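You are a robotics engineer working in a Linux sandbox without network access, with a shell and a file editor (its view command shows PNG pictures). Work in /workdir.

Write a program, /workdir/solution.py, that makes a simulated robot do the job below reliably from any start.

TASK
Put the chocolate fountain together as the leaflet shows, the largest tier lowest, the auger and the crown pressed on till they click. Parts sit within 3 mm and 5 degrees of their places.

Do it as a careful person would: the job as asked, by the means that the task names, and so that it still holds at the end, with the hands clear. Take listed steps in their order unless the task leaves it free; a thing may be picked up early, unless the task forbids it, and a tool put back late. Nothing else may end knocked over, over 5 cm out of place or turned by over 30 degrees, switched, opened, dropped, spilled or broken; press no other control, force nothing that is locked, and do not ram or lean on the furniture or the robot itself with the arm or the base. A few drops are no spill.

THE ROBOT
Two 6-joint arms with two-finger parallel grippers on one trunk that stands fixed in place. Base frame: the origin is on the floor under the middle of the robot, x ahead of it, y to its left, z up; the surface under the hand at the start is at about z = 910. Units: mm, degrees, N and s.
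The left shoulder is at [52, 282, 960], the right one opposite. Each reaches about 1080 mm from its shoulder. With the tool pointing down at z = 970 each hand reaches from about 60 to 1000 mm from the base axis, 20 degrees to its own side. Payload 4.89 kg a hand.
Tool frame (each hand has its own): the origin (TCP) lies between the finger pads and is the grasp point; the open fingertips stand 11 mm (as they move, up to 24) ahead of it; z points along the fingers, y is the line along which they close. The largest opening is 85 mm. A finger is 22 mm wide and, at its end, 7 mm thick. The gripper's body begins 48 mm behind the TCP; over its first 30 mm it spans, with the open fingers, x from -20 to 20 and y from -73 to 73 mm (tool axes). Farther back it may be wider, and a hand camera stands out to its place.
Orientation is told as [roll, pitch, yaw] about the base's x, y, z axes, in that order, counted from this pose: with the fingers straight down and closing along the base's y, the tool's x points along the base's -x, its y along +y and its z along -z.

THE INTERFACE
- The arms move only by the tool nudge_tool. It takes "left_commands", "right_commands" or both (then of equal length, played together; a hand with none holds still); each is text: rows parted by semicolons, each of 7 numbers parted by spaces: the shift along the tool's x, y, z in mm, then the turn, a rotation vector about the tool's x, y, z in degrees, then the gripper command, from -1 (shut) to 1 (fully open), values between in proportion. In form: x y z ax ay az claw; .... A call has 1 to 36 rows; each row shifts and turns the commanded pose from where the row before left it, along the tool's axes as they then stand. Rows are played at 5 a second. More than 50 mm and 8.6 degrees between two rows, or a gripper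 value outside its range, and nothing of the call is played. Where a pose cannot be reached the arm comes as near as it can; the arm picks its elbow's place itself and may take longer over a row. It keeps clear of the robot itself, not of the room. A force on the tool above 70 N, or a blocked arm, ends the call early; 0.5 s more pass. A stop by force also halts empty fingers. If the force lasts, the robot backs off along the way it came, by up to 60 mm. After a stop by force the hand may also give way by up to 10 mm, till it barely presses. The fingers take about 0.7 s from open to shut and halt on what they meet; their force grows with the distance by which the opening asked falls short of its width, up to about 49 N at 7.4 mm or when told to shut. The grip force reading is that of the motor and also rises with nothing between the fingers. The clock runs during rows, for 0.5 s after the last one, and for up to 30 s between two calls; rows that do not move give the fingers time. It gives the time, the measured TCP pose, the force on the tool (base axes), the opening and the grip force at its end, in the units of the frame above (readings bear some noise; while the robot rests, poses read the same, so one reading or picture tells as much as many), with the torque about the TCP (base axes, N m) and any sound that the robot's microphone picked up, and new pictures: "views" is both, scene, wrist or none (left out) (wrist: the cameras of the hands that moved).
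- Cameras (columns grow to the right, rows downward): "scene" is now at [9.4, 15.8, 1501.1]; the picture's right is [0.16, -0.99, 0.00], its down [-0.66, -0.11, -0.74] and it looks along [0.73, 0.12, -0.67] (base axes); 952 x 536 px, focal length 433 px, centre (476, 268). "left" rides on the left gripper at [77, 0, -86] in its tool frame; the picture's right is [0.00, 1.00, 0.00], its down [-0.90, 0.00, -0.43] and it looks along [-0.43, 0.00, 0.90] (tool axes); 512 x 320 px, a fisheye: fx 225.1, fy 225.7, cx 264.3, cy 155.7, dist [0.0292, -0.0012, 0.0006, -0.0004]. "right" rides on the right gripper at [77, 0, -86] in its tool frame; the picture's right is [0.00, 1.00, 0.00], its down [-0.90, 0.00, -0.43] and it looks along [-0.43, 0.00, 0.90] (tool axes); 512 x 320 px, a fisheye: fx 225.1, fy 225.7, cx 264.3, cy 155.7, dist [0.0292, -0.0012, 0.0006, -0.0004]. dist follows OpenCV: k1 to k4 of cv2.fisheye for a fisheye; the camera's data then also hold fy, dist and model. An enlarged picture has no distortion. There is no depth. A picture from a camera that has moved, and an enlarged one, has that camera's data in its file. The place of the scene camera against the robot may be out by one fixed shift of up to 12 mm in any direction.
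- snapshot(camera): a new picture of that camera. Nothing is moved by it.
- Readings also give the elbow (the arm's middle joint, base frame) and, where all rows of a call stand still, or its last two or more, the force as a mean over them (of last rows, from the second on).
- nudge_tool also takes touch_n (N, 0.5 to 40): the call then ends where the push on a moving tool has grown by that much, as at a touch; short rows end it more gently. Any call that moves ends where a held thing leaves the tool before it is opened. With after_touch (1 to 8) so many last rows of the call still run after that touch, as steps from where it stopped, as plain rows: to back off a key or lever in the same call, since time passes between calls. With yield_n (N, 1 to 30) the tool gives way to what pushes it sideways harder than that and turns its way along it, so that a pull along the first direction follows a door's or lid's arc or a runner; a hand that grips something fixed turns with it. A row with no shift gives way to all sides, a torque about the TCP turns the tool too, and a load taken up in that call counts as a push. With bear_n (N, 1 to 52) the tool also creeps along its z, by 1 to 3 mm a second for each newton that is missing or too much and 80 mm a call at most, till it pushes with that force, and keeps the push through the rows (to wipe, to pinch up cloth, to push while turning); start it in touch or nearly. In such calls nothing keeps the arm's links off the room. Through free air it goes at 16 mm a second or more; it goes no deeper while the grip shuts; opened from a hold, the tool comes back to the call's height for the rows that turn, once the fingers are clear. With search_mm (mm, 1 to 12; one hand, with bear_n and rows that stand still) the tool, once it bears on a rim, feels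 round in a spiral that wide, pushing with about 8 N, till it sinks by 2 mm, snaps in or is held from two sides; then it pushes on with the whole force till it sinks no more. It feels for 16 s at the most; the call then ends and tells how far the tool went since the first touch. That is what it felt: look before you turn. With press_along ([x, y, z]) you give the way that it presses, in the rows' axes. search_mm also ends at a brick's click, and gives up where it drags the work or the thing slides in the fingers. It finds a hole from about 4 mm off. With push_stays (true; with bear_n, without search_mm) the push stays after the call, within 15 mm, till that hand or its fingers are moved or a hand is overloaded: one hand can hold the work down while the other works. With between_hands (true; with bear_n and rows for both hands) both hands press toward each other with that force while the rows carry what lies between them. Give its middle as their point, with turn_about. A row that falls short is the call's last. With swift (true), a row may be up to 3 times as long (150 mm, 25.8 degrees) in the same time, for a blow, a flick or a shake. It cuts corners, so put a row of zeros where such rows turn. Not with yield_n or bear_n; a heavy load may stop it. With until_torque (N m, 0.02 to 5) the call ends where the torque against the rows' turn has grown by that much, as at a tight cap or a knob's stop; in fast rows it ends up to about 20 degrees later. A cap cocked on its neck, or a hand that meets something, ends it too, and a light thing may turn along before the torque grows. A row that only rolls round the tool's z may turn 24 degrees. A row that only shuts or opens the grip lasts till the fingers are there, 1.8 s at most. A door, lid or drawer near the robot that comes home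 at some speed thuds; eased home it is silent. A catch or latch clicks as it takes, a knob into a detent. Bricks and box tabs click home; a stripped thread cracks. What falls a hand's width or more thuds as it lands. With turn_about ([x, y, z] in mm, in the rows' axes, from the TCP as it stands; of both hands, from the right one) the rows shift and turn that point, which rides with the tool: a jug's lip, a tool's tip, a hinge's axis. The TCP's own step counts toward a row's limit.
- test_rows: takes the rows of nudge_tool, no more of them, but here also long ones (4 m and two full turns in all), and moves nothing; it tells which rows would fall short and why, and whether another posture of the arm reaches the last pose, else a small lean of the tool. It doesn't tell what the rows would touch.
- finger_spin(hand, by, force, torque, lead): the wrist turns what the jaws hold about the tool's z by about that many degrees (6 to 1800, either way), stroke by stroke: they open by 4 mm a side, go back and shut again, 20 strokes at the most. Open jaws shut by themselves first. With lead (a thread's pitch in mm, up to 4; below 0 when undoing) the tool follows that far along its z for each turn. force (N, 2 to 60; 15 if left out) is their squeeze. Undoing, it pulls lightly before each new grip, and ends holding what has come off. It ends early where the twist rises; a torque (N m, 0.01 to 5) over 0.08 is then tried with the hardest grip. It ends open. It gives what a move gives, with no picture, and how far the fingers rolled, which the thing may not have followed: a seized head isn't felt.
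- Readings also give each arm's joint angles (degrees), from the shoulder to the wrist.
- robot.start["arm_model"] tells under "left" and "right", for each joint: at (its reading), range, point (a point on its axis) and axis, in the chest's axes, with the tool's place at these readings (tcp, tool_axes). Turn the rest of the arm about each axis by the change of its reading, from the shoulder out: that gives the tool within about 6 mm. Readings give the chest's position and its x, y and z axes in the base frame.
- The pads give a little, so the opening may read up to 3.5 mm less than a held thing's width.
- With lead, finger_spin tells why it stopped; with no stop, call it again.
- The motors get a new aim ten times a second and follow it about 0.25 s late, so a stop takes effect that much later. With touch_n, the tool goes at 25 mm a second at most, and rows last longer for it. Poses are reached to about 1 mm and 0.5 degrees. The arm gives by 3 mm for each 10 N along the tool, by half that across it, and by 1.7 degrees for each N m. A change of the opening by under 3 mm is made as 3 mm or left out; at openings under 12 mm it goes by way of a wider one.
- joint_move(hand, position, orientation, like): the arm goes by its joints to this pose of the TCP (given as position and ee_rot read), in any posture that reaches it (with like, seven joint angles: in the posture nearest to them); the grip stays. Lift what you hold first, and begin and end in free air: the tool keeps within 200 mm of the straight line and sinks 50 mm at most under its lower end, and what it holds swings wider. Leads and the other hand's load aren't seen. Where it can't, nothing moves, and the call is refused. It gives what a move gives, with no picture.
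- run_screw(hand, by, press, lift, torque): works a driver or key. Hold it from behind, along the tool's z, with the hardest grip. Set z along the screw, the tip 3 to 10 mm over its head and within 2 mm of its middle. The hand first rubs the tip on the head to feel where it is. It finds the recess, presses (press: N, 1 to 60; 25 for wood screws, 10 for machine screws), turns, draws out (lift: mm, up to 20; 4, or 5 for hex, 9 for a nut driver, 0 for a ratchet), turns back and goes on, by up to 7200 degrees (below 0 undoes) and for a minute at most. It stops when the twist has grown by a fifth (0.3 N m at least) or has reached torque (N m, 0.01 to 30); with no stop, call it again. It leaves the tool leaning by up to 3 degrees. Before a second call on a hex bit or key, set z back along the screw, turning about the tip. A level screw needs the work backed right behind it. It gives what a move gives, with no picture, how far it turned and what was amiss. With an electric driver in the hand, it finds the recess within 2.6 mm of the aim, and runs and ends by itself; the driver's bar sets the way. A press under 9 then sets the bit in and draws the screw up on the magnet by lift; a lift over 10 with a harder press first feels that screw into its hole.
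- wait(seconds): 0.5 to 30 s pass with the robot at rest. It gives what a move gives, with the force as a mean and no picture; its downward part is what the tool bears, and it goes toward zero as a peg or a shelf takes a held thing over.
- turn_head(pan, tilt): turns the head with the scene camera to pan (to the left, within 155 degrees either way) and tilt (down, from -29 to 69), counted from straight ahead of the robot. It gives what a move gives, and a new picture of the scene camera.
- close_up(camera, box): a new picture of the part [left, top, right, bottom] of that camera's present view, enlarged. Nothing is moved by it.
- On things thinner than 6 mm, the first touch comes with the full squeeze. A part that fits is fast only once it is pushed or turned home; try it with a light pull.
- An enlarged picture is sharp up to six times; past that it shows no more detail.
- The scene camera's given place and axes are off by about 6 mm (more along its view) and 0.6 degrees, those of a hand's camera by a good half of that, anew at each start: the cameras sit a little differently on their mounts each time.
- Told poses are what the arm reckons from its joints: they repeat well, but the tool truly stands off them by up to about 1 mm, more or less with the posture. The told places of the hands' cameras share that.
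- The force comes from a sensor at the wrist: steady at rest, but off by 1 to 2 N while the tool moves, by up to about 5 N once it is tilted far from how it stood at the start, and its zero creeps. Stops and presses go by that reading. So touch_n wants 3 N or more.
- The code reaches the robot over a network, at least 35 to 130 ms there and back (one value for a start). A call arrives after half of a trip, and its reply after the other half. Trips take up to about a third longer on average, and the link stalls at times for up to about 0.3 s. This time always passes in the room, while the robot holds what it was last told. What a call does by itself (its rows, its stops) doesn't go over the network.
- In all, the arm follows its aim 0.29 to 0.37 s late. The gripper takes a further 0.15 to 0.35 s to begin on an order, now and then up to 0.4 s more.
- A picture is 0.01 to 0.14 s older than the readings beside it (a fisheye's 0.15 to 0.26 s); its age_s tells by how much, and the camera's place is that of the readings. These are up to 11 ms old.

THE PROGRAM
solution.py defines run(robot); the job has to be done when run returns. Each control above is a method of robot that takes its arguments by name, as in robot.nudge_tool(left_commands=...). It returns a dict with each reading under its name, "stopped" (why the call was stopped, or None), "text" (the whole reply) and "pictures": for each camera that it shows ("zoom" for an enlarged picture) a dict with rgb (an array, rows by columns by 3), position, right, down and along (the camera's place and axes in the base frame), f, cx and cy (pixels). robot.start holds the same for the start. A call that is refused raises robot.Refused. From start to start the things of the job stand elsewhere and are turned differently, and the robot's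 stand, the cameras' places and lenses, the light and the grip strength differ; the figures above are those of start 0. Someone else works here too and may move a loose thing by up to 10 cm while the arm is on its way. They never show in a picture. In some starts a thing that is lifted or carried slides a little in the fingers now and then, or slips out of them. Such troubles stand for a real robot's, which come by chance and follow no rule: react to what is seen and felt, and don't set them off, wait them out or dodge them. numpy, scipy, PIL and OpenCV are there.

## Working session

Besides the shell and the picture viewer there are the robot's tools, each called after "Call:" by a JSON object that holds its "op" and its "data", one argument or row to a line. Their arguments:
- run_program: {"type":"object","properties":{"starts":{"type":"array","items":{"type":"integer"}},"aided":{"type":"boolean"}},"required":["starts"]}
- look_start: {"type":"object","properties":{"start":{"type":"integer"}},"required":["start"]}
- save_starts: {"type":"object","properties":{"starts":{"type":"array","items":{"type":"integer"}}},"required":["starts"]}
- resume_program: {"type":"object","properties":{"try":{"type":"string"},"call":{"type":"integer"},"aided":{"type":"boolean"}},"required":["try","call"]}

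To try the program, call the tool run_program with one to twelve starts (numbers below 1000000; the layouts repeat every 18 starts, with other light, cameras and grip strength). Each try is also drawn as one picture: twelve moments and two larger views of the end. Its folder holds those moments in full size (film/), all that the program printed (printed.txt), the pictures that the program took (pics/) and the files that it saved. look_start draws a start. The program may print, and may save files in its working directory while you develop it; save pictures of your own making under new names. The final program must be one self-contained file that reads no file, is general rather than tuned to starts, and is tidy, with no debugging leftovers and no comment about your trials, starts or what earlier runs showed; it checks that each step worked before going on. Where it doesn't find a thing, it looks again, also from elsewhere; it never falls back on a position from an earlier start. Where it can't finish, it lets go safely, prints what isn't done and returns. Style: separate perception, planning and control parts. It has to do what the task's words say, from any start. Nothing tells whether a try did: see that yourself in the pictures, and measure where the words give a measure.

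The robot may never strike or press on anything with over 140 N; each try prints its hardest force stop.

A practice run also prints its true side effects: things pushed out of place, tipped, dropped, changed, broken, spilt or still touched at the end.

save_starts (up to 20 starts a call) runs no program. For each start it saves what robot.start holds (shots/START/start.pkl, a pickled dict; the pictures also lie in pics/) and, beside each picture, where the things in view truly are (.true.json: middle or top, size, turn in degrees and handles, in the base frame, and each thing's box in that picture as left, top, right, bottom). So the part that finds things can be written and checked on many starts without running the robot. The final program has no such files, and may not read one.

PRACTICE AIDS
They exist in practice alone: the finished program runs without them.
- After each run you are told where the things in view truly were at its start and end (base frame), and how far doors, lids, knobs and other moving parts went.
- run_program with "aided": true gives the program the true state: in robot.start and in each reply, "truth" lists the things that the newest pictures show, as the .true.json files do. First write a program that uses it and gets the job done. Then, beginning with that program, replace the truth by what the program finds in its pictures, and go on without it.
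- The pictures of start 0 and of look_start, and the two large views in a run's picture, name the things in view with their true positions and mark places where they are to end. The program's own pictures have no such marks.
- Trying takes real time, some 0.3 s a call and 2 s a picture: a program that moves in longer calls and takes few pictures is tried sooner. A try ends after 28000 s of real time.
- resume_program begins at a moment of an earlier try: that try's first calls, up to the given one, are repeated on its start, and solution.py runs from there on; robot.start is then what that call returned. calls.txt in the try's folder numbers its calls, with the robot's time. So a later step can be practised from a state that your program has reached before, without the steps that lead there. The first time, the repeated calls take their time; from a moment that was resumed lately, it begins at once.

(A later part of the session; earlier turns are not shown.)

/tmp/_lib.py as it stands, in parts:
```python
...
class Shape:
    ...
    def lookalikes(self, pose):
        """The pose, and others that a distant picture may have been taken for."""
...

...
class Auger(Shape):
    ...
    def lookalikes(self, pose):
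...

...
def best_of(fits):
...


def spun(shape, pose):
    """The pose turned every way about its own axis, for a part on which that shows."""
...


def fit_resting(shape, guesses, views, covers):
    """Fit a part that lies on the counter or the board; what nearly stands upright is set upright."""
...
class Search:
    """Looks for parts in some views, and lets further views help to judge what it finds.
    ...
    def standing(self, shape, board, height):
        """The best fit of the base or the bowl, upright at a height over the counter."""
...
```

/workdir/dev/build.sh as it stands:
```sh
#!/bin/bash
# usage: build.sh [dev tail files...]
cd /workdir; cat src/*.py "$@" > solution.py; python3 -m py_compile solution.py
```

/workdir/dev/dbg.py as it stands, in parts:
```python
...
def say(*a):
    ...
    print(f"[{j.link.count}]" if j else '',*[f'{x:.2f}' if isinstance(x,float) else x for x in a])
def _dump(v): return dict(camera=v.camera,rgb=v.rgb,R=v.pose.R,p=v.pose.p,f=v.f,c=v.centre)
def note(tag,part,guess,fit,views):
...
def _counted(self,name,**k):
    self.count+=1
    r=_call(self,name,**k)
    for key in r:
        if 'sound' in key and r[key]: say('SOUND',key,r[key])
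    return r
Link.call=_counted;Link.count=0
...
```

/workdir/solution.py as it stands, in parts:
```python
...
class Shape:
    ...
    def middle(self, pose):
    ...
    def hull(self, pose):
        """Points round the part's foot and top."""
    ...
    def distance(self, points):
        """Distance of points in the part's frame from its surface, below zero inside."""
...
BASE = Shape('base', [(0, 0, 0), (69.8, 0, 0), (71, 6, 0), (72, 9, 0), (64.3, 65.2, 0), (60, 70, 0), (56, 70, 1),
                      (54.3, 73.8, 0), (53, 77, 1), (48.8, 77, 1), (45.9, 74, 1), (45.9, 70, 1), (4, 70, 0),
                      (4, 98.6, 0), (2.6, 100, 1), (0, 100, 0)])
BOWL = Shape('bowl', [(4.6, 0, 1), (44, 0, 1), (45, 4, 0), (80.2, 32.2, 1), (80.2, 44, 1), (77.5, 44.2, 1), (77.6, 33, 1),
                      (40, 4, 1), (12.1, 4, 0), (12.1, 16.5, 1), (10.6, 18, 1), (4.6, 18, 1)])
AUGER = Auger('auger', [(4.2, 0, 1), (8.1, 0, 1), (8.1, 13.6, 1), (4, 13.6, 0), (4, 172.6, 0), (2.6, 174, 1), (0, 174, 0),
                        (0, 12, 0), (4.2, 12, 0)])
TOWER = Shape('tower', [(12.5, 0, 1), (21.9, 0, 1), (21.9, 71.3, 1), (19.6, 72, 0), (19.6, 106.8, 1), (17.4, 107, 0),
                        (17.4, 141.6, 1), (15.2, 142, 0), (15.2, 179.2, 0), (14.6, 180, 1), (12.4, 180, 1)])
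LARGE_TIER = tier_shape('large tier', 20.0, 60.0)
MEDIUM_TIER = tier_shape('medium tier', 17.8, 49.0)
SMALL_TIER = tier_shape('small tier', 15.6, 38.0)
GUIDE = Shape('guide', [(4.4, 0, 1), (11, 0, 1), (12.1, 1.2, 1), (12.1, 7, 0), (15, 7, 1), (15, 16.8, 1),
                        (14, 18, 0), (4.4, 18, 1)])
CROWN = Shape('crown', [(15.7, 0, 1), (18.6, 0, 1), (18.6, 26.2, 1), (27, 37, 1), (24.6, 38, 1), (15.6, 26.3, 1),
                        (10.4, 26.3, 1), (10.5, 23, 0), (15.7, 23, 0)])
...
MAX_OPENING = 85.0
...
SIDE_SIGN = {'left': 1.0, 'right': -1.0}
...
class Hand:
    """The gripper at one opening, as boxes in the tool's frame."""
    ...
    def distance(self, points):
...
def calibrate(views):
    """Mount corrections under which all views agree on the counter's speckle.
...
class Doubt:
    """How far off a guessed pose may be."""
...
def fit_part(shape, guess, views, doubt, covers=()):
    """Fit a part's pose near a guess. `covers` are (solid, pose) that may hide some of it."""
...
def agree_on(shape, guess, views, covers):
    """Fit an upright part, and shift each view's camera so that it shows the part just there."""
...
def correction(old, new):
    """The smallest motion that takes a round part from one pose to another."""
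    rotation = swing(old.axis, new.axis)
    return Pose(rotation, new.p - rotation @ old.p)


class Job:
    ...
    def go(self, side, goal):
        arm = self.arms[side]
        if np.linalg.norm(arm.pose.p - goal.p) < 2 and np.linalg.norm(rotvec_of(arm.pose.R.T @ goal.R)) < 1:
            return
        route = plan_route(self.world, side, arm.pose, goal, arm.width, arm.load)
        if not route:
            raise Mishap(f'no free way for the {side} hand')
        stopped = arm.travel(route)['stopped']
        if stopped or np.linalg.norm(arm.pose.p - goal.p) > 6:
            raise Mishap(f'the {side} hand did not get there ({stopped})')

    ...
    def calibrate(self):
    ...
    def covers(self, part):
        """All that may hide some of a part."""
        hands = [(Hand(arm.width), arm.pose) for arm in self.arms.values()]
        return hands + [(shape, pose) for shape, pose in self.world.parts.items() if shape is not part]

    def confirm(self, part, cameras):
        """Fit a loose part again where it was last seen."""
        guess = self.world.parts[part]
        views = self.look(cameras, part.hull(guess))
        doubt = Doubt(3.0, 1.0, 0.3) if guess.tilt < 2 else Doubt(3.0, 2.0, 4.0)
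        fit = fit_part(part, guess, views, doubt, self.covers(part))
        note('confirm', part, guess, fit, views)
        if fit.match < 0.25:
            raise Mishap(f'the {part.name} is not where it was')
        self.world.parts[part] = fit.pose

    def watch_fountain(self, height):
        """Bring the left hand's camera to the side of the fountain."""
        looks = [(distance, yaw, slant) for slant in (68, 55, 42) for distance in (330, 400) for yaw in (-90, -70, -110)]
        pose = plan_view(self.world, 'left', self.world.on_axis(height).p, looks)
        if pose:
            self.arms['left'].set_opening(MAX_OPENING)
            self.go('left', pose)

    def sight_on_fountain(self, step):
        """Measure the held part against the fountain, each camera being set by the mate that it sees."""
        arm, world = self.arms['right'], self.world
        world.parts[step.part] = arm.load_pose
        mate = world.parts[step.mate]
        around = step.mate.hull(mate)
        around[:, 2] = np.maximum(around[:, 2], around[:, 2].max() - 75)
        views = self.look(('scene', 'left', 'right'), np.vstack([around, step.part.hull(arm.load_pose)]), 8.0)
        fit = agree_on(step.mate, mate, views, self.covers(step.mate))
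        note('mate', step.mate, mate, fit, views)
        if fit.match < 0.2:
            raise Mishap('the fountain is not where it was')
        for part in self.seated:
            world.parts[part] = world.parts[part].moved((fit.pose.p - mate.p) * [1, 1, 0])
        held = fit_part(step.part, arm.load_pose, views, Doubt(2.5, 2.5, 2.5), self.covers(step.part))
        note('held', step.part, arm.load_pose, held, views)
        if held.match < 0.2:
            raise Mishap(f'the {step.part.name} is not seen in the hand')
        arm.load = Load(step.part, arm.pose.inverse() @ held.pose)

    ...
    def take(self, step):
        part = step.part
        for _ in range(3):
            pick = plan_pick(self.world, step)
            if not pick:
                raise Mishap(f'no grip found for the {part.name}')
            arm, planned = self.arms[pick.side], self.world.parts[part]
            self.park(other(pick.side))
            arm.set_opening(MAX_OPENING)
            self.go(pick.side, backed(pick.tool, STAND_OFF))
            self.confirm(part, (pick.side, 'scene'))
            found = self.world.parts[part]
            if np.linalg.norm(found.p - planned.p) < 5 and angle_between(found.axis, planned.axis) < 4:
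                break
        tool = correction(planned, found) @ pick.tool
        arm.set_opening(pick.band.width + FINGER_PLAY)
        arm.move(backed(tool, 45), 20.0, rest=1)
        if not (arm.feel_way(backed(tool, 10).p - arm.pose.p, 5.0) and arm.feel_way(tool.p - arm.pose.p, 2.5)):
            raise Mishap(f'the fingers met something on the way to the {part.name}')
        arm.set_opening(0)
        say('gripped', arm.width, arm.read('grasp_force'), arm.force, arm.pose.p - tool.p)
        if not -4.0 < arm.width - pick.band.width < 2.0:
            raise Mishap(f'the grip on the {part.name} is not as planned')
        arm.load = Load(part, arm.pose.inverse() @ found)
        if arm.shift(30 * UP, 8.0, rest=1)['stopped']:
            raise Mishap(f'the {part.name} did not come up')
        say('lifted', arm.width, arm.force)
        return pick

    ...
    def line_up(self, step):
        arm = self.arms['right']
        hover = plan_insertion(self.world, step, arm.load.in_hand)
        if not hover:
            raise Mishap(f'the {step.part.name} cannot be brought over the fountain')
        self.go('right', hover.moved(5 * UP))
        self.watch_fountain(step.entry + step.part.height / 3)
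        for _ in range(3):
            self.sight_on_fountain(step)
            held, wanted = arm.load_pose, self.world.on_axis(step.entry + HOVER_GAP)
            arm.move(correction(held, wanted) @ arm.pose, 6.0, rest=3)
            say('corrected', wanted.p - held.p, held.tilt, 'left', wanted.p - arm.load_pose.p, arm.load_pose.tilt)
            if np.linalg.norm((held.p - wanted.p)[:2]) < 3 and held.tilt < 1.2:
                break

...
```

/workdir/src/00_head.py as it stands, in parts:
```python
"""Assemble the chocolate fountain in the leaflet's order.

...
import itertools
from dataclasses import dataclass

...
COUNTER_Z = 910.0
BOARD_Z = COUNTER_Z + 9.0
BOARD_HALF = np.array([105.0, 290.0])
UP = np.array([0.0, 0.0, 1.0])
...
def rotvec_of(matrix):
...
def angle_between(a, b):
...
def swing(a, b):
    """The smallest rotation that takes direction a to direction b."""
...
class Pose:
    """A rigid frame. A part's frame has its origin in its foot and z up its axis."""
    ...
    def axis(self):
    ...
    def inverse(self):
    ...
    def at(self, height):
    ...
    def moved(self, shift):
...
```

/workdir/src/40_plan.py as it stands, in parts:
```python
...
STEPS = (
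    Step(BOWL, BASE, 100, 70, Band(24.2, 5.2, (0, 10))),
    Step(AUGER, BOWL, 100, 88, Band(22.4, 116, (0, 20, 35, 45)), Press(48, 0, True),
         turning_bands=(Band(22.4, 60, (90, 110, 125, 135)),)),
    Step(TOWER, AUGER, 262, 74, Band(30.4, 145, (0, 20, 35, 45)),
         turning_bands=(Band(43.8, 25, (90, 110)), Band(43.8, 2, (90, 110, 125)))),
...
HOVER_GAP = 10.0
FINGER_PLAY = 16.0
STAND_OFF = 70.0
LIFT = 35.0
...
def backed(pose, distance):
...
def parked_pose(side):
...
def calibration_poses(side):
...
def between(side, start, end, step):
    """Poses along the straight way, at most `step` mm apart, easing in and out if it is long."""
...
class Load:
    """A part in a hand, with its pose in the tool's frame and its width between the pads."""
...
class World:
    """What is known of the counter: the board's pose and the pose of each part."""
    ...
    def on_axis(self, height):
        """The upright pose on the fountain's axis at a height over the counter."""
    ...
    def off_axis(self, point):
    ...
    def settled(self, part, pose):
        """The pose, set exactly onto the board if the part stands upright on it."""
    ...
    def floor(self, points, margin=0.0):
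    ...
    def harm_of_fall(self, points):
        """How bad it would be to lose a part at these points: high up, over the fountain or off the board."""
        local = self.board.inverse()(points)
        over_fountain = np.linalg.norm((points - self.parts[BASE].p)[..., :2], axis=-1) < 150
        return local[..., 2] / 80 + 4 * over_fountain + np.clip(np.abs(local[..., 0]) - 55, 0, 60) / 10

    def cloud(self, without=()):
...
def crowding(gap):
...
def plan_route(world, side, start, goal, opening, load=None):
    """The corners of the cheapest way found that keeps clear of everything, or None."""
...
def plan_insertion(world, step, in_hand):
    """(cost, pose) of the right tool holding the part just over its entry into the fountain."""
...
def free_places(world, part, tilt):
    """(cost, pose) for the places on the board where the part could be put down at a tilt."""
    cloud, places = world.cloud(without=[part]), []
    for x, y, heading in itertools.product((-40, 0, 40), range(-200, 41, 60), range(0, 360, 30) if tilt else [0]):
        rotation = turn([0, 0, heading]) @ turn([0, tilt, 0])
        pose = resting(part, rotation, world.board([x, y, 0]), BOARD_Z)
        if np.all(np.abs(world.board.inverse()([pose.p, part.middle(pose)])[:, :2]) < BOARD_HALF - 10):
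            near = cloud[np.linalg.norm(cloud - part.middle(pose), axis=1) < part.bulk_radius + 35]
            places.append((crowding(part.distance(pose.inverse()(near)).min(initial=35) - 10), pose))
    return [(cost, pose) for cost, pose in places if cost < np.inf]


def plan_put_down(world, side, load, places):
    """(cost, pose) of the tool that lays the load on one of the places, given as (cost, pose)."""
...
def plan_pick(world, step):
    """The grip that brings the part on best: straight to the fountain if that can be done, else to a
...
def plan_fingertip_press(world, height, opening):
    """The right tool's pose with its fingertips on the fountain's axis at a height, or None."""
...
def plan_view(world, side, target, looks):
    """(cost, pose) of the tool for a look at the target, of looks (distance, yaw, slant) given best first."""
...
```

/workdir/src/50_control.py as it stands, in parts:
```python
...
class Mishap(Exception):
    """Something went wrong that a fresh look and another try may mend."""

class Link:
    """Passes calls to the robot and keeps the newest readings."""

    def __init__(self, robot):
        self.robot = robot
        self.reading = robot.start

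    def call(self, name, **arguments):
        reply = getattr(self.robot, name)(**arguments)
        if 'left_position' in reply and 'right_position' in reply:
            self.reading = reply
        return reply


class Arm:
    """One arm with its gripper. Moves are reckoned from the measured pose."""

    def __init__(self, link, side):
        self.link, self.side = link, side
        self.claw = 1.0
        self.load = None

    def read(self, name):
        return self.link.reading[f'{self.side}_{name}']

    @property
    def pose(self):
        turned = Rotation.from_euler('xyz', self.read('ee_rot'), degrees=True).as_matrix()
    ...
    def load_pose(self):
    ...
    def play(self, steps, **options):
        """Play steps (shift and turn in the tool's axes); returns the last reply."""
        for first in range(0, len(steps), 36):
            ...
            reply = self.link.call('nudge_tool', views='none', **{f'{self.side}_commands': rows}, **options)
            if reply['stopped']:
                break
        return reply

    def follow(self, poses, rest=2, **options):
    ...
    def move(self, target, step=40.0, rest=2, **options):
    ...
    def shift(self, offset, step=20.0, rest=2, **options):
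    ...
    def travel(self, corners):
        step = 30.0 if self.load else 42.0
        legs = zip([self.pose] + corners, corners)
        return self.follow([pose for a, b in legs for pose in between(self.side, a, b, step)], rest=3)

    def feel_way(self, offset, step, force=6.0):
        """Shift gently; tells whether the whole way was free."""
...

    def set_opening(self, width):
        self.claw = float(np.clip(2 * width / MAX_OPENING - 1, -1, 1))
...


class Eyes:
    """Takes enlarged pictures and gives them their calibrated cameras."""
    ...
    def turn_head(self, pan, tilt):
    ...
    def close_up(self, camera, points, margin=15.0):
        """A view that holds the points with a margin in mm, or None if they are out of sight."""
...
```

```bash
cd /workdir && python3 - <<'E'
p='src/40_plan.py';s=open(p).read()
s=s.replace("return local[..., 2] / 80 + 4 * over_fountain + np.clip(np.abs(local[..., 0]) - 55, 0, 60) / 10",
"return np.clip((local[..., 2] - 50) / 25, 0, 6) + 6 * over_fountain + np.clip(np.abs(local[..., 0]) - 55, 0, 60) / 8")
s=s.replace('''        if np.all(np.abs(world.board.inverse()([pose.p, part.middle(pose)])[:, :2]) < BOARD_HALF - 10):
            near = cloud[np.linalg.norm(cloud - part.middle(pose), axis=1) < part.bulk_radius + 35]
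            places.append((crowding(part.distance(pose.inverse()(near)).min(initial=35) - 10), pose))
''','''        to_edge = (BOARD_HALF - np.abs(world.board.inverse()([pose.p, part.middle(pose)])[:, :2])).min()
        near = cloud[np.linalg.norm(cloud - part.middle(pose), axis=1) < part.bulk_radius + 35]
        places.append((crowding(min(part.distance(pose.inverse()(near)).min(initial=35), to_edge - 8) - 10), pose))
''')
s=s.replace("range(-200, 41, 60), range(0, 360, 30)","range(-215, 41, 50), range(0, 360, 30)")
open(p,'w').write(s)

p='src/50_control.py';s=open(p).read()
s=s.replace('''    """Passes calls to the robot and keeps the newest readings."""

    def __init__(self, robot):
        self.robot = robot
        self.reading = robot.start

    def call(self, name, **arguments):
        reply = getattr(self.robot, name)(**arguments)
''','''    """Passes calls to the robot, keeps the newest readings and counts the clicks that it hears."""

    def __init__(self, robot):
        self.robot = robot
        self.reading = robot.start
        self.clicks = 0

    def call(self, name, **arguments):
        try:
            reply = getattr(self.robot, name)(**arguments)
        except self.robot.Refused as refusal:
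            raise Mishap(f'the robot refused {name}: {refusal}') from refusal
        self.clicks += any(sound in str(reply.get('heard')) for sound in ('snap', 'click'))
''')
s=s.replace('''    """One arm with its gripper. Moves are reckoned from the measured pose."""

''','''    """One arm with its gripper. Moves are reckoned from the measured pose."""

    give = np.array([0.15, 0.15, 0.3])  # mm for each N, in the tool's axes

''')
s=s.replace('''            if reply['stopped']:
                break
        return reply
''','''            if self.load and (self.width < 6 or 'left the tool' in str(reply['stopped'])):
                raise Slip(f'the {self.load.part.name} slipped from the fingers')
            if reply['stopped']:
                break
        return reply
''')
s=s.replace('''class Link:''','''class Slip(Mishap):
    """The held part has left the fingers."""


class Link:''')
s=s.replace('''        step = 30.0 if self.load else 42.0
        legs = zip([self.pose] + corners, corners)
        return self.follow([pose for a, b in legs for pose in between(self.side, a, b, step)], rest=3)
''','''        legs = zip([self.pose] + corners, corners)
        return self.follow([pose for a, b in legs for pose in between(self.side, a, b, 40.0)], rest=3)
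''')
s=s.replace('''    def set_opening(self, width):''','''    def press_down(self, force, **options):
        """Press straight down with a force, and ease off again."""
        before = self.force
        self.play([[0.0] * 6] * 12, bear_n=force, press_along=(self.pose.R.T @ -UP).tolist(), **options)
        axes = self.pose.R
        say('pressed', self.pose.p, self.force, self.link.reading.get('heard'), self.link.reading['stopped'])
        self.shift(axes @ (0.85 * self.give * (axes.T @ (self.force - before))), 4.0)
        say('eased', self.pose.p, self.force)

    def set_opening(self, width):''')
open(p,'w').write(s)
E
cat > src/60_job.py <<'E'


# =============================================================================
# The job
# =============================================================================

CAMERAS = ('scene', 'left', 'right')
SEARCH_ORDER = (BOWL, AUGER, TOWER, LARGE_TIER, MEDIUM_TIER, SMALL_TIER, CROWN, GUIDE)
SEEN = 0.25
ATTEMPTS = 8


def other(side):
    return 'left' if side == 'right' else 'right'


def correction(old, new):
    """The smallest motion that takes a round part from one pose to another."""
    rotation = swing(old.axis, new.axis)
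    return Pose(rotation, new.p - rotation @ old.p)


class Job:
    def __init__(self, robot):
        self.link = Link(robot)
        self.arms = {side: Arm(self.link, side) for side in SIDE_SIGN}
        self.eyes = Eyes(self.link, self.arms)
        self.world = None
        self.seated = [BASE]
        self.clicks_before = 0

    # --- moving ---------------------------------------------------------------

    def go(self, side, goal):
        arm = self.arms[side]
        if np.linalg.norm(arm.pose.p - goal.p) < 2 and np.linalg.norm(rotvec_of(arm.pose.R.T @ goal.R)) < 1:
            return
        route = plan_route(self.world, side, arm.pose, goal, arm.width, arm.load)
        if not route:
            raise Mishap(f'no free way for the {side} hand')
        stopped = arm.travel(route)['stopped']
        if stopped or np.linalg.norm(arm.pose.p - goal.p) > 6:
            raise Mishap(f'the {side} hand did not get there ({stopped})')

    def park(self, side):
        self.go(side, parked_pose(side))

    # --- looking --------------------------------------------------------------

    def panorama(self):
        return self.eyes.panorama(np.array(list(itertools.product((340, 920), (-540, 560), (910, 1100)))))

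    def sweep(self):
        """Views of the counter from both hands' cameras, taken from high above it."""
        views = []
        for side, arm in self.arms.items():
            target, poses = calibration_poses(side)
            for pose in poses:
                arm.move(pose, rest=3)
                views.append(self.eyes.close_up(side, target, 200))
            arm.move(parked_pose(side))
        return views

    def first_survey(self):
        self.eyes.turn_head(0, 42)
        for side, arm in self.arms.items():
            arm.move(parked_pose(side), rest=0)
        views, panorama = self.sweep(), self.panorama()
        self.eyes.mounts, _ = calibrate(views + [panorama])
        search = Search([panorama], views)
        board = search.board()
        base = search.standing(BASE, board, 0.0)
        if base.match < SEEN:
            raise Mishap('the base is not found')
        parts = {BASE: base.pose.moved((COUNTER_Z - base.pose.p[2]) * UP)}
        for part in SEARCH_ORDER:
            for pose in search.loose(part, board, parts)[:1]:
                parts[part] = pose
        self.world = World(board, parts)
        say('survey', board.p, *[f'{part.name} {part.middle(pose).round()} t{pose.tilt:.0f}' for part, pose in parts.items()])

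    def look(self, cameras, points, margin=15.0):
        return list(filter(None, (self.eyes.close_up(camera, points, margin) for camera in cameras)))

    def covers(self, part):
        """All that may hide some of a part."""
        hands = [(Hand(arm.width), arm.pose) for arm in self.arms.values()]
        return hands + [(shape, pose) for shape, pose in self.world.parts.items() if shape is not part]

    def see(self, part, guesses, doubt):
        """The best fit of a part near some guesses, in fresh pictures of all cameras."""
        views = self.look(CAMERAS, np.vstack([part.hull(guess) for guess in guesses]))
        fit = best_of(fit_part(part, guess, views, doubt, self.covers(part)) for guess in guesses)
        note('see', part, guesses[0], fit, views)
        return fit

    def confirm(self, part, guesses, side):
        """Fit a loose part again from close by; tells whether it is there."""
        views = self.look((side, 'scene'), np.vstack([part.hull(guess) for guess in guesses]))
        fit = fit_resting(part, guesses, views, self.covers(part))
        note('confirm', part, guesses[0], fit, views)
        if fit.match > SEEN + 0.05:
            self.world.parts[part] = self.world.settled(part, fit.pose)
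        return fit.match > SEEN + 0.05

    def inspect(self, part, guess):
        """Bring a hand's camera over a place; tells whether the part lies there."""
        looks = [(distance, yaw, slant) for distance in (210, 270, 340) for slant in (15, 35, 50) for yaw in (0, 40, -40)]
        target = part.middle(guess) + 0.4 * part.height * guess.axis[2] * UP
        plans = {side: plan_view(self.world, side, target, looks) for side in SIDE_SIGN}
        side = min(plans, key=lambda side: plans[side][0] + 2 * (side == 'left'))
        if not plans[side][1]:
            return False
        self.park(other(side))
        self.arms[side].set_opening(MAX_OPENING)
        self.go(side, plans[side][1])
        return self.confirm(part, part.lookalikes(guess), side)

    def watch_fountain(self, height):
        """Bring the left hand's camera to the side of the fountain."""
        looks = [(distance, yaw, slant) for slant in (68, 55, 42) for distance in (330, 400) for yaw in (-90, -70, -110)]
        pose = plan_view(self.world, 'left', self.world.on_axis(height).p, looks)[1]
        if pose:
            if self.arms['left'].claw < 1:
                self.arms['left'].set_opening(MAX_OPENING)
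            self.go('left', pose)

    def move_fountain(self, shift):
        for part in self.seated:
            self.world.parts[part] = self.world.parts[part].moved(shift * [1, 1, 0])

    def held_guesses(self):
        """Where the right hand's load is, or may have slid to."""
        arm = self.arms['right']
        slides = [np.zeros(3)] + [distance * way for distance in (5, 10) for way in (-UP, arm.pose.axis)]
        return [arm.load_pose.moved(slide) for slide in slides]

    def sight_on_fountain(self, step):
        """Measure the held part against the fountain, each camera being set by the mate that it sees."""
        arm, world = self.arms['right'], self.world
        world.parts[step.part] = arm.load_pose
        mate = world.parts[step.mate]
        around = step.mate.hull(mate)
        around[:, 2] = np.maximum(around[:, 2], around[:, 2].max() - 75)
        views = self.look(CAMERAS, np.vstack([around, step.part.hull(arm.load_pose)]), 8.0)
        fit = agree_on(step.mate, mate, views, self.covers(step.mate))
        note('mate', step.mate, mate, fit, views)
        if fit.match < SEEN:
            raise Mishap('the fountain is not where it was')
        self.move_fountain(fit.pose.p - mate.p)
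        doubt, covers = Doubt(2.5, 2.5, 3.0), self.covers(step.part)
        held = best_of(fit_part(step.part, guess, views, doubt, covers) for guess in self.held_guesses())
        note('held', step.part, arm.load_pose, held, views)
        if held.match < SEEN:
            raise Mishap(f'the {step.part.name} is not seen in the hand')
        arm.load = replace(arm.load, in_hand=arm.pose.inverse() @ held.pose)

    def see_on_fountain(self, step, heights):
        """Look for the part on the fountain's axis at some heights; tells whether it is there."""
        guesses = [pose for height in heights for pose in spun(step.part, self.world.on_axis(height))]
        fit = self.see(step.part, guesses, Doubt(2.5, 2.0, 3.0))
        if fit.match > SEEN:
            self.world.parts[step.part] = fit.pose
            say('on fountain', fit.pose.p - self.world.on_axis(step.seat).p)
        return fit.match > SEEN

    def survey_again(self, step):
        """Find the fountain, the other loose parts and above all this step's part anew."""
        world, part = self.world, step.part
        last = world.parts.pop(part, None)
        search = Search([self.panorama()])
        lowest, height = (BOWL, STEPS[0].seat) if BOWL in self.seated else (BASE, 0.0)
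        fit = search.standing(lowest, world.board, height)
        say('fountain', fit.pose.p - world.parts[lowest].p, fit.match)
        if fit.match > SEEN and world.off_axis(fit.pose.p) > 4:
            self.move_fountain(fit.pose.p - world.parts[lowest].p)
        for loose in SEARCH_ORDER:
            if loose is not part and loose not in self.seated:
                old = world.parts.pop(loose, None)
                stays = old and fit_part(loose, old, search.views, Doubt(1.5, 1.0, 1.0), self.covers(loose)).match > SEEN
                for pose in [old] if stays else search.loose(loose, world.board, world.parts)[:1]:
                    world.parts[loose] = pose
        if last and world.off_axis(last.p) < 100:
            self.watch_fountain(step.seat + part.height / 2)
            if self.see_on_fountain(step, np.arange(step.seat, step.entry + 5, 5.0)):
                return
            self.park('left')
        for thorough in (False, True):
            if thorough:
                self.park('left'), self.park('right')
                search = Search([self.panorama(), *self.sweep()[2::5]])
            places = search.loose(part, world.board, world.parts)
            say('places', [part.middle(pose).round() for pose in places])
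            for pose in places[:3]:
                world.parts[part] = pose
                if self.inspect(part, pose):
                    return
                del world.parts[part]
        raise Mishap(f'the {part.name} is not found')

    # --- handling -------------------------------------------------------------

    def is_on_fountain(self, step, pose, highest):
        """Whether the part at a pose is upright on the fountain's axis, no higher than that."""
        centred = self.world.off_axis(pose.p) < 4 and pose.tilt < 5
        return centred and step.seat - 4 < pose.p[2] - COUNTER_Z < highest

    def approach(self, step):
        """Bring a hand before the part and measure it there. Returns the grip to take."""
        part = step.part
        for _ in range(3):
            pick, planned = plan_pick(self.world, step), self.world.parts[part]
            if not pick:
                raise Mishap(f'no grip found for the {part.name}')
            self.park(other(pick.side))
            if self.arms[pick.side].claw < 1:
                self.arms[pick.side].set_opening(MAX_OPENING)
            self.go(pick.side, backed(pick.tool, STAND_OFF))
            if not self.confirm(part, [planned], pick.side):
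                break
            found = self.world.parts[part]
            if np.linalg.norm(found.p - planned.p) < 5 and angle_between(found.axis, planned.axis) < 4:
                return replace(pick, tool=correction(planned, found) @ pick.tool)
        raise Mishap(f'the {part.name} is not where it was')

    def take(self, step, pick):
        arm, part, pose = self.arms[pick.side], step.part, self.world.parts[step.part]
        arm.set_opening(pick.band.width + FINGER_PLAY)
        arm.move(backed(pick.tool, 45), 20.0, rest=1)
        for back, pace in ((10, 5.0), (0, 2.5)):
            if not arm.feel_way(backed(pick.tool, back).p - arm.pose.p, pace):
                raise Mishap(f'the fingers met something on the way to the {part.name}')
        arm.set_opening(0)
        say('gripped', pick.side, arm.width, arm.read('grasp_force'), arm.force, arm.pose.p - pick.tool.p)
        if not -4.0 < arm.width - pick.band.width < 2.0:
            arm.set_opening(pick.band.width + FINGER_PLAY)
            raise Mishap(f'the grip on the {part.name} is not as planned')
        arm.load = Load(part, arm.pose.inverse() @ pose, pick.band.width)
        threaded = self.world.off_axis(part.middle(pose)) < 30
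        lift = max(COUNTER_Z + step.entry + 2 * HOVER_GAP - pose.p[2], 5.0) if threaded else LIFT
        if arm.shift(lift * UP, 8.0, rest=1)['stopped']:
            raise Mishap(f'the {part.name} did not come up')

    def let_go(self, side):
        arm = self.arms[side]
        load, self.world.parts[arm.load.part], arm.load = arm.load, arm.load_pose, None
        arm.set_opening(load.width + FINGER_PLAY)
        arm.move(backed(arm.pose, STAND_OFF), 15.0)

    def put_down(self, side, tool):
        arm = self.arms[side]
        self.go(side, tool.moved(30 * UP))
        if arm.feel_way(-20 * UP, 4.0):
            arm.feel_way(-16 * UP, 1.2, force=4.0)
        say('put down', arm.load_pose.p, arm.force)
        self.let_go(side)

    def fetch(self, step):
        """Get the part into the right hand, turning it on the board first where that is needed."""
        part, pose = step.part, self.world.parts.get(step.part)
        plain = pose and pose.tilt < 3 and (self.world.floor(pose.p) == BOARD_Z or self.world.off_axis(pose.p) < 30)
        if not plain and not (pose and self.inspect(part, pose)):
            raise Mishap(f'the {part.name} is not where it seemed to be')
        for _ in range(5):
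            pick = self.approach(step)
            self.take(step, pick)
            if not pick.put_down:
                return
            self.put_down(pick.side, pick.put_down)
        raise Mishap(f'the {part.name} could not be turned upright')

    def line_up(self, step):
        arm = self.arms['right']
        hover = plan_insertion(self.world, step, arm.load.in_hand)[1]
        if not hover:
            raise Mishap(f'the {step.part.name} cannot be brought over the fountain')
        self.go('right', hover.moved(15 * UP))
        self.watch_fountain(step.entry + step.part.height / 3)
        for _ in range(4):
            self.sight_on_fountain(step)
            held, wanted = arm.load_pose, self.world.on_axis(step.entry + HOVER_GAP)
            arm.move(correction(held, wanted) @ arm.pose, 6.0, rest=3)
            say('corrected', wanted.p - held.p, held.tilt, 'left', wanted.p - arm.load_pose.p, arm.load_pose.tilt)
            if self.world.off_axis(held.p) < 3 and held.tilt < 1.2:
                return
        raise Mishap(f'the {step.part.name} could not be lined up')

    def descend(self, step):
        """Lower the held part along the fountain's axis till it touches; returns its height."""
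        arm = self.arms['right']
        for height, pace in ((step.entry - 22, 2.0), (step.seat + 18, 4.0), (step.seat - 4, 1.5)):
            goal = self.world.on_axis(max(height, step.seat - 4)).p
            if arm.load_pose.p[2] > goal[2] + 1:
                free = arm.feel_way(goal - arm.load_pose.p, pace)
                say('lower', height, free, arm.load_pose.p - self.world.on_axis(0).p, arm.force)
                if not free:
                    break
        return arm.load_pose.p[2] - COUNTER_Z

    def insert(self, step):
        """Lower the held part to its seat. Where it stops short, see whether it has slid, else feel for the way on."""
        arm = self.arms['right']
        for _ in range(4):
            if self.descend(step) < step.stop:
                return
            fit = self.see(step.part, self.held_guesses(), Doubt(2.0, 2.5, 3.0))
            if fit.match < SEEN:
                break
            if self.is_on_fountain(step, fit.pose, step.stop):
                arm.load = replace(arm.load, in_hand=arm.pose.inverse() @ fit.pose)
                return
            if np.linalg.norm(fit.pose.p - arm.load_pose.p) > 2.5 or fit.pose.tilt > 2:
                arm.load = replace(arm.load, in_hand=arm.pose.inverse() @ fit.pose)
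                arm.move(correction(fit.pose, self.world.on_axis(fit.pose.p[2] - COUNTER_Z + 3)) @ arm.pose, 3.0)
            else:
                arm.press_down(10, search_mm=3)
        raise Mishap(f'the {step.part.name} does not go on')

    def press_with_fingertips(self, step):
        arm, top = self.arms['right'], self.world.parts[step.part].at(step.part.height)[2] - COUNTER_Z
        tool = plan_fingertip_press(self.world, top, step.press.opening)
        if not tool:
            raise Mishap(f'the {step.part.name} cannot be reached for pressing')
        self.go('right', tool.moved(35 * UP))
        arm.set_opening(step.press.opening)
        if arm.feel_way(tool.p + 8 * UP - arm.pose.p, 5.0) and arm.feel_way(-14 * UP, 1.5):
            raise Mishap(f'the fingertips did not meet the {step.part.name}')
        say('touched', arm.pose.p - tool.p)
        arm.press_down(50)
        arm.shift(55 * UP)
        arm.set_opening(MAX_OPENING)

    def is_home(self, step):
        clicked = self.link.clicks > self.clicks_before or not (step.press and step.press.clicks)
        return clicked and self.is_on_fountain(step, self.world.parts[step.part], step.seat + 2.5)

    def finish(self, step):
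        """See that the part is in its place, and press it home if it is a tight one."""
        self.watch_fountain(step.entry + step.part.height / 3)
        for presses in range(3):
            heights = {step.seat, round(self.world.parts[step.part].p[2] - COUNTER_Z)}
            if not self.see_on_fountain(step, heights):
                break
            if self.is_home(step) and (presses or not step.press or step.press.clicks):
                pose = self.world.parts[step.part]
                self.world.parts[step.part] = correction(pose, self.world.on_axis(step.seat)) @ pose
                self.seated.append(step.part)
                return
            if not (step.press and presses < 2 and self.is_on_fountain(step, self.world.parts[step.part], step.entry - 2)):
                break
            self.press_with_fingertips(step)
        raise Mishap(f'the {step.part.name} is not home')

    def empty_hand(self, side, step):
        """Set down what a hand still holds, and draw it back from whatever it may be near."""
        arm, world = self.arms[side], self.world
        if not arm.load:
            arm.move(backed(arm.pose, 40), 15.0)
            return
        part, held = arm.load.part, arm.load_pose
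        threaded = world.off_axis(held.p) < 10 and held.p[2] - COUNTER_Z < step.entry - 7
        if not threaded and arm.width > 6:
            arm.shift(15 * UP, 8.0)
            for tilt in (0, part.lying_tilt or 0):
                tool = plan_put_down(world, side, arm.load, free_places(world, part, tilt))[1]
                if tool:
                    return self.put_down(side, tool)
            arm.feel_way((BOARD_Z - part.middle(held)[2] - 20) * UP, 4.0)
        self.let_go(side)

    def clear_hands(self, step):
        for side in SIDE_SIGN:
            try:
                self.empty_hand(side, step)
            except Slip:
                self.let_go(side)
        for side in SIDE_SIGN:
            self.park(side)

    # --- the whole ------------------------------------------------------------

    def complete(self, step):
        for attempt in range(ATTEMPTS):
            try:
                if attempt:
                    self.clear_hands(step)
                    self.survey_again(step)
                pose = self.world.parts.get(step.part)
                if not (pose and self.is_on_fountain(step, pose, step.entry - 2 if step.press else step.stop)):
                    self.fetch(step)
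                    self.line_up(step)
                    self.clicks_before = self.link.clicks
                    self.insert(step)
                    if step.press and step.press.in_grip:
                        self.arms['right'].press_down(step.press.in_grip)
                    self.let_go('right')
                return self.finish(step)
            except Mishap as mishap:
                print(f'{step.part.name}, attempt {attempt + 1}: {mishap}')
                if isinstance(mishap, Slip):
                    self.let_go(next(side for side, arm in self.arms.items() if arm.load))
        raise Mishap(f'the {step.part.name} could not be put on')


def run(robot):
    job = Job(robot)
    _JOB[0] = job
    step = STEPS[0]
    try:
        job.first_survey()
        for step in STEPS:
            say('==', step.part.name)
            job.complete(step)
        print('The fountain is put together.')
    except Mishap as mishap:
        missing = ', '.join(step.part.name for step in STEPS if step.part not in job.seated)
        print(f'Not done: {mishap}. Not in place: {missing}.')
    try:
        if job.world:
            job.clear_hands(step)
    except Mishap as mishap:
        print(f'The hands could not be parked: {mishap}.')
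E
sed -i 's/from dataclasses import dataclass/from dataclasses import dataclass, replace/' src/00_head.py
python3 - <<'E'
p='/workdir/dev/dbg.py';s=open(p).read()
s=s.replace('''    for key in r:
        if 'sound' in key and r[key]: say('SOUND',key,r[key])
''','''    if r.get('heard'): say('HEARD',r['heard'])
    if r.get('stopped') and 'changed by as much' not in r['stopped']: say('STOPPED',r['stopped'][:150])
''')
s=s.replace("rgb=v.rgb,R=","rgb=v.rgb,R=")
open(p,'w').write(s)
E
dev/build.sh dev/dbg.py && python3 -m pyflakes solution.py 2>/dev/null | head
```

```text
(no output)
```

Call:
{"op": "run_program", "data": {
  "starts": [100],
  "aided": true
}}

```text
start 100: the program ran to its end; ended at 630 s after 302 calls; force stops 0; side effects: none; picture: runs/016_start100/film.png
truly, at the start (base frame, mm): fountain motor base middle [581.0, -367.0, 960.0], turned 170.0 degrees; fountain bowl middle [547.0, -152.0, 941.0], turned -180.0 degrees; fountain tower middle [626.0, 57.0, 1009.0], turned -158.0 degrees; large tier middle [510.0, 32.0, 934.0], turned -98.0 degrees; medium tier middle [556.0, 186.0, 934.0], turned -72.0 degrees; small tier middle [530.0, 328.0, 934.0], turned -10.0 degrees; auger guide middle [669.0, 162.0, 928.0], turned 89.0 degrees; auger middle [652.0, 109.0, 1006.0], turned -89.0 degrees; fountain crown middle [631.0, 313.0, 938.0], turned -66.0 degrees; bean cup middle [777.0, 340.0, 948.0], turned -180.0 degrees; fountain parts board middle [582.0, 49.0, 922.0], turned -89.0 degrees; cream jug middle [810.0, 142.0, 960.0], turned 150.0 degrees; baking top drawer middle [639.0, 110.0, 764.0], slid to 0.0 (shut 0.0, open 355.0)
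truly, at the end (base frame, mm): fountain motor base middle [581.0, -367.0, 960.0], turned 170.0 degrees; fountain bowl middle [580.0, -371.0, 1002.0], turned 166.0 degrees; fountain tower middle [580.0, -370.0, 1074.0], turned 171.0 degrees; large tier middle [580.0, -370.0, 1055.0], turned -157.0 degrees; medium tier middle [580.0, -370.0, 1091.0], turned -108.0 degrees; small tier middle [580.0, -370.0, 1125.0], turned -72.0 degrees; auger guide middle [580.0, -371.0, 1166.0], turned 41.0 degrees; auger middle [580.0, -371.0, 1085.0], turned -130.0 degrees; fountain crown middle [580.0, -370.0, 1171.0], turned -104.0 degrees; leaflet middle [560.0, -721.0, 1043.0], turned -89.0 degrees
truly, parts that move: baking top drawer slides from 0 (shut) to 355 (open) mm: 0 at the start, 0 to 0 on the way, 0 at the end; mill crank turns from 0 (shut) to 360 (open) degrees: 0 at the start, 0 to 0 on the way, 0 at the end; kitchen scale tare button slides from 0 (shut) to 2 (open) mm: -0 at the start, -0 to -0 on the way, -0 at the end; mixing left drawer slides from 0 (shut) to 355 (open) mm: 0 at the start, 0 to 0 on the way, 0 at the end; baking second drawer slides from 0 (shut) to 355 (open) mm: 0 at the start, 0 to 0 on the way, 0 at the end; grounds drawer slides from 0 (shut) to 80 (open) mm: 0 at the start, 0 to 0 on the way, 0 at the end
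ld guide [ 578.75 -371.53 1195.52] d [-0.8  -0.22  0.02] tilt 0.82 m 0.52 [0.55 0.3  0.48]
[211] corrected [  1.42   0.44 -13.52] 0.82 left [ 0.36  0.42 -0.28] 0.34
[212] lower 240 False [  0.2   -0.52 252.28] [2.2 0.3 0.1]
[217] #33 see guide [ 580.43 -371.64 1161.83] d [ 0.26 -0.56 -0.17] tilt 0.29 m 0.54 [0.71 0.13 0.61]
[217] on fountain [ 0.26 -0.56  4.83]
[221] touched [-0.07 -0.31  0.23]
[222] pressed [ 580.2 -371.4 1198.9] [ 1.1 -1.2 50.8] None None
[223] eased [ 580.4 -371.5 1198.9] [-0.2 -0.7 20.7]
[228] #34 see guide [ 580.25 -371.3  1156.52] d [ 0.07 -0.21 -5.48] tilt 0.74 m 0.50 [0.62 0.13 0.58]
[228] on fountain [ 0.07 -0.21 -0.48]
[228] == crown
[232] #35 confirm crown [632.21 312.89 918.92] d [2.9  0.47 1.06] tilt 0.12 m 0.45 [0.73 0.14]
[237] gripped right 52.80 42.80 [-0.3  0.9 -0.4] [-0.26 -0.25  0.12]
[243] #36 mate tower [ 580.17 -371.09  984.  ] d [0. 0. 0.] tilt 0.00 m 0.00 []
crown, attempt 1: the fountain is not where it was
[248] put down [581.74  33.69 918.91] [ 1.1  1.1 -0.5]
[258] fountain [-0.28 -0.6  -0.47] 0.36
[258] places [array([579.,  33., 939.]), array([607.,  35., 945.])]
[262] #37 confirm crown [582.    32.97 916.71] d [ 3.54  0.08 -2.96] tilt 0.21 m 0.49 [0.54 0.41]
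[265] #38 confirm crown [582.25  33.42 916.63] d [ 0.26  0.45 -2.37] tilt 0.32 m 0.58 [0.56 0.57]
[270] gripped right 52.80 42.70 [ 0.  -0.5  2.4] [0.35 0.25 0.8 ]
[276] #39 mate tower [ 580.22 -371.09  984.  ] d [ 0.04 -0.01 -0.  ] tilt 0.00 m 0.40 [0.  0.  0.4]
[276] #40 held crown [ 583.01 -371.54 1199.12] d [-0.32 -0.51 -0.48] tilt 0.54 m 0.63 [0.73 0.05 0.74]
[277] corrected [ -2.79   0.44 -14.12] 0.54 left [-0.05  0.62 -0.12] 0.14
[278] lower 243 True [  0.35  -0.42 242.82] [-0.1  0.1 -0.1]
[279] lower 238 False [  0.15  -0.32 242.72] [ 0.1 -0.4  0.5]
[280] pressed [ 580.5 -370.6 1188. ] [ 0.4 -0.7 20.1] None None
[281] eased [ 580.4 -370.6 1188.1] [ 0.  -0.5  9.2]
[287] #41 see crown [ 579.82 -371.03 1152.8 ] d [-0.39  0.07  1.8 ] tilt 0.13 m 0.57 [0.68 0.06 0.78]
[287] on fountain [-0.39  0.07  0.8 ]
[291] touched [-0.52 -0.31  0.67]
[292] HEARD snap
[292] pressed [ 580.  -371.4 1187.5] [-0.9  0.  18.6] snap None
[293] eased [ 580.2 -371.  1188.3] [-0.3 -0.5 11. ]
[294] STOPPED stopped in row 4 (right hand): the held thing left the tool; the commanded pose is now the measured one
[298] #42 see crown [ 580.08 -371.07 1151.58] d [-0.14  0.03 -0.42] tilt 0.14 m 0.52 [0.66 0.06 0.7 ]
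[298] on fountain [-0.14  0.03 -0.42]
The fountain is put together.
```

```bash
cd /workdir && head -78 runs/016_start100/printed.txt | cut -c1-330
```

```text
[31] survey [580.  48. 919.] base [ 581. -372.  960.] t0 bowl [ 547. -152.  940.] t0 auger [ 650.  109. 1005.] t0 tower [ 625.   57. 1008.] t0 large tier [508.  31. 934.] t1 medium tier [553. 186. 934.] t3 small tier [529. 327. 933.] t2 crown [629. 312. 937.] t0 guide [668. 161. 927.] t0
[31] == bowl
[34] #1 confirm bowl [ 547.56 -152.26  917.76] d [ 0.28  0.16 -0.25] tilt 0.09 m 0.61 [0.54 0.65]
[39] gripped right 23.20 42.60 [ 1.  -0.7  0.2] [ 0.08 -0.43  1.11]
[45] #2 mate base [ 579.4  -371.38  909.96] d [-1.3   0.97 -0.04] tilt 0.12 m 0.59 [0.68 0.48 0.  ]
[45] #3 held bowl [ 581.96 -373.78 1033.86] d [-0.05 -0.83 -0.44] tilt 0.37 m 0.58 [0.68 0.36 0.61]
[46] corrected [ -2.56   2.4  -13.86] 0.37 left [0.23 0.17 0.44] 0.24
[49] #4 mate base [ 579.4  -371.44  909.95] d [-0.   -0.05 -0.05] tilt 0.12 m 0.63 [0.7  0.53 0.  ]
[49] #5 held bowl [ 579.22 -371.66 1019.54] d [ 0.06 -0.11 -0.02] tilt 0.19 m 0.55 [0.66 0.31 0.61]
[50] corrected [0.18 0.22 0.46] 0.19 left [0.18 0.22 0.06] 0.19
[51] lower 78 True [ 0.28 -0.22 78.54] [ 0.4 -0.4 -1.8]
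[52] lower 66 False [ 0.33 -0.16 69.14] [-0.2 -0.8  0.6]
[57] #6 see bowl [ 579.9  -371.82  979.34] d [ 0.5  -0.38  0.34] tilt 0.07 m 0.48 [0.65 0.13 0.57]
[57] on fountain [ 0.5  -0.38 -0.66]
[57] == auger
[62] #7 confirm auger [652.72 109.07 916.09] d [ 2.57  0.26 -1.94] tilt 0.36 m 0.53 [0.48 0.51]
[67] gripped right 21.60 43.00 [ 0.2 -0.6  0.3] [-0.04  0.09 -0.3 ]
[73] #8 mate bowl [ 579.52 -371.64  979.98] d [ 0.12 -0.2  -0.02] tilt 0.00 m 0.47 [0.62 0.37 0.36]
[73] #9 held auger [ 580.57 -372.25 1034.99] d [-0.78  0.08  0.7 ] tilt 0.12 m 0.52 [0.57 0.4  0.47]
[74] corrected [ -1.05   0.62 -14.99] 0.12 left [ 0.05 -0.48 -0.19] 0.12
[75] lower 78 False [ 0.25  0.08 90.29] [0.4 0.2 1.2]
[76] HEARD snap
[76] pressed [ 580.3 -371.2 1137.2] [ 1.3 -0.8 47.7] snap None
[77] eased [ 581.  -371.4 1137.2] [ 2.8 -0.5 22.4]
[82] #10 see auger [ 579.   -371.12  997.54] d [-0.52  0.51 -0.46] tilt 0.72 m 0.42 [0.6  0.16 0.44]
[82] on fountain [-0.52  0.51 -0.46]
[82] == tower
[87] #11 confirm tower [627.72  56.88 916.32] d [ 2.4   0.2  -2.05] tilt 0.14 m 0.52 [0.47 0.52]
[92] gripped right 30.00 42.90 [ 0.1 -0.2  0.3] [ 0.65  0.35 -0.21]
[98] #12 mate auger [ 579.18 -370.67  997.99] d [-0.33  0.97 -0.01] tilt 0.00 m 0.55 [0.53 0.58 0.26]
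[98] #13 held tower [ 578.95 -370.75 1197.41] d [-1.71  0.78 -0.69] tilt 0.22 m 0.54 [0.6  0.37 0.55]
[99] corrected [  0.23   0.08 -15.41] 0.22 left [ 0.23  0.68 -0.21] 0.22
[100] lower 240 True [ -0.23   0.92 239.61] [ 0.2 -0.4 -1.5]
[102] lower 92 True [ 0.57  0.72 91.71] [ 0.3 -0.4 -1.1]
[103] lower 70 True [ 0.07  0.52 73.31] [-0.6 -1.5  3.7]
[109] #14 see tower [ 579.67 -371.27  983.81] d [ 0.49 -0.6   0.81] tilt 0.06 m 0.47 [0.55 0.07 0.69]
[109] on fountain [ 0.49 -0.6  -0.19]
[109] == large tier
[114] #15 confirm large tier [507.48  31.   919.9 ] d [-0.02 -0.35  0.52] tilt 0.48 m 0.37 [0.16 0.62]
[119] gripped right 46.80 42.40 [ 1.8  2.3 -1.4] [-0.15  0.61 -0.1 ]
[125] #16 mate tower [ 580.25 -371.53  984.01] d [ 1.06 -0.86  0.01] tilt 0.00 m 0.42 [0.54 0.1  0.51]
[125] #17 held large tier [ 581.83 -370.88 1198.03] d [ 2.81 -0.29 -0.13] tilt 0.62 m 0.39 [0.37 0.13 0.53]
[126] corrected [ -1.59  -0.66 -16.03] 0.62 left [-0.5  -0.71 -0.24] 0.17
[127] lower 240 True [  0.67   0.45 239.24] [ 5.   2.2 -2.2]
[128] lower 148 False [  1.38  -0.13 164.24] [ 4.9  1.9 -2.8]
[131] #18 see large tier [ 579.12 -371.09 1075.27] d [-2.5   0.57  1.04] tilt 6.97 m 0.35 [0.24 0.05 0.56]
[133] lower 148 True [ -0.09   0.3  148.1 ] [ 5.7  2.9 -2. ]
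[134] lower 126 False [  0.2   -0.13 130.59] [ 6.1  3.  -0.8]
[140] #19 see large tier [ 578.08 -369.69 1040.75] d [-2.16  1.84  0.75] tilt 1.27 m 0.36 [0.19 0.39 0.32]
[140] on fountain [-2.16  1.84  0.75]
[140] == medium tier
[145] #20 confirm medium tier [557.63 185.81 918.96] d [ 4.83 -0.85 -0.02] tilt 0.12 m 0.67 [0.67 0.  ]
[150] gripped right 42.00 42.70 [2.4 3.3 1.4] [-0.08 -0.5   0.45]
[156] #21 mate tower [ 580.37 -371.28  983.96] d [ 0.13  0.25 -0.04] tilt 0.00 m 0.45 [0.53 0.29 0.4 ]
[156] #22 held medium tier [ 577.36 -371.99 1198.8 ] d [ 0.14 -1.13  0.25] tilt 0.36 m 0.66 [0.68 0.56 0.58]
[157] corrected [  3.02   0.7  -16.8 ] 0.36 left [ 0.11 -0.14 -0.24] 0.31
[160] #23 mate tower [ 580.41 -371.31  983.99] d [ 0.03 -0.03 -0.01] tilt 0.00 m 0.47 [0.54 0.3  0.41]
[160] #24 held medium tier [ 580.02 -371.03 1181.96] d [-0.24  0.11 -0.28] tilt 0.24 m 0.55 [0.77 0.6  0.18]
[161] corrected [ 0.38 -0.28  0.04] 0.24 left [0.58 0.62 0.15] 0.34
[162] lower 240 True [  0.72  -0.12 238.95] [ 3.8  2.5 -2.1]
[163] lower 183 True [ -0.48   0.28 183.95] [ 3.5  2.6 -2.5]
[164] lower 161 False [  0.19   0.48 165.37] [ 3.8  3.1 -0.8]
[169] #25 see medium tier [ 579.39 -370.22 1076.22] d [-1.02  1.09  1.22] tilt 0.40 m 0.39 [0.66 0.11 0.33]
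[169] on fountain [-1.02  1.09  1.22]
[169] == small tier
[174] #26 confirm small tier [528.19 327.38 918.26] d [-0.18  0.58  0.75] tilt 0.03 m 0.38 [0.12 0.62]
[179] gripped right 38.40 42.30 [0.2 1.3 1.8] [ 0.49 -0.22  0.56]
[185] #27 mate tower [ 580.34 -371.18  983.97] d [-0.06  0.14 -0.03] tilt 0.00 m 0.51 [0.54 0.32 0.45]
[185] #28 held small tier [ 582.06 -372.   1198.59] d [ 1.83 -1.23  0.19] tilt 0.48 m 0.57 [0.59 0.41 0.58]
[186] corrected [ -1.72   0.83 -16.59] 0.48 left [ 0.57  0.5  -0.89] 0.37
[187] lower 240 True [ -0.07  -0.3  238.99] [ 2.3  1.  -0.7]
[188] lower 218 True [ -0.17  -0.1  217.29] [ 2.5  1.1 -0.7]
[189] lower 196 False [ -0.12   0.05 199.81] [ 2.   1.6 -0.7]
[194] #29 see small tier [ 580.78 -371.74 1109.28] d [ 0.44 -0.56 -0.72] tilt 0.22 m 0.52 [0.62 0.1  0.74]
[194] on fountain [ 0.44 -0.56 -0.72]
[194] == guide
[199] #30 confirm guide [671.31 161.73 915.45] d [ 3.49  0.91 -2.77] tilt 0.12 m 0.50 [0.17 0.75]
[204] gripped right 28.80 43.30 [ 0.1  0.4 -0.9] [-0.21  0.31  0.78]
```

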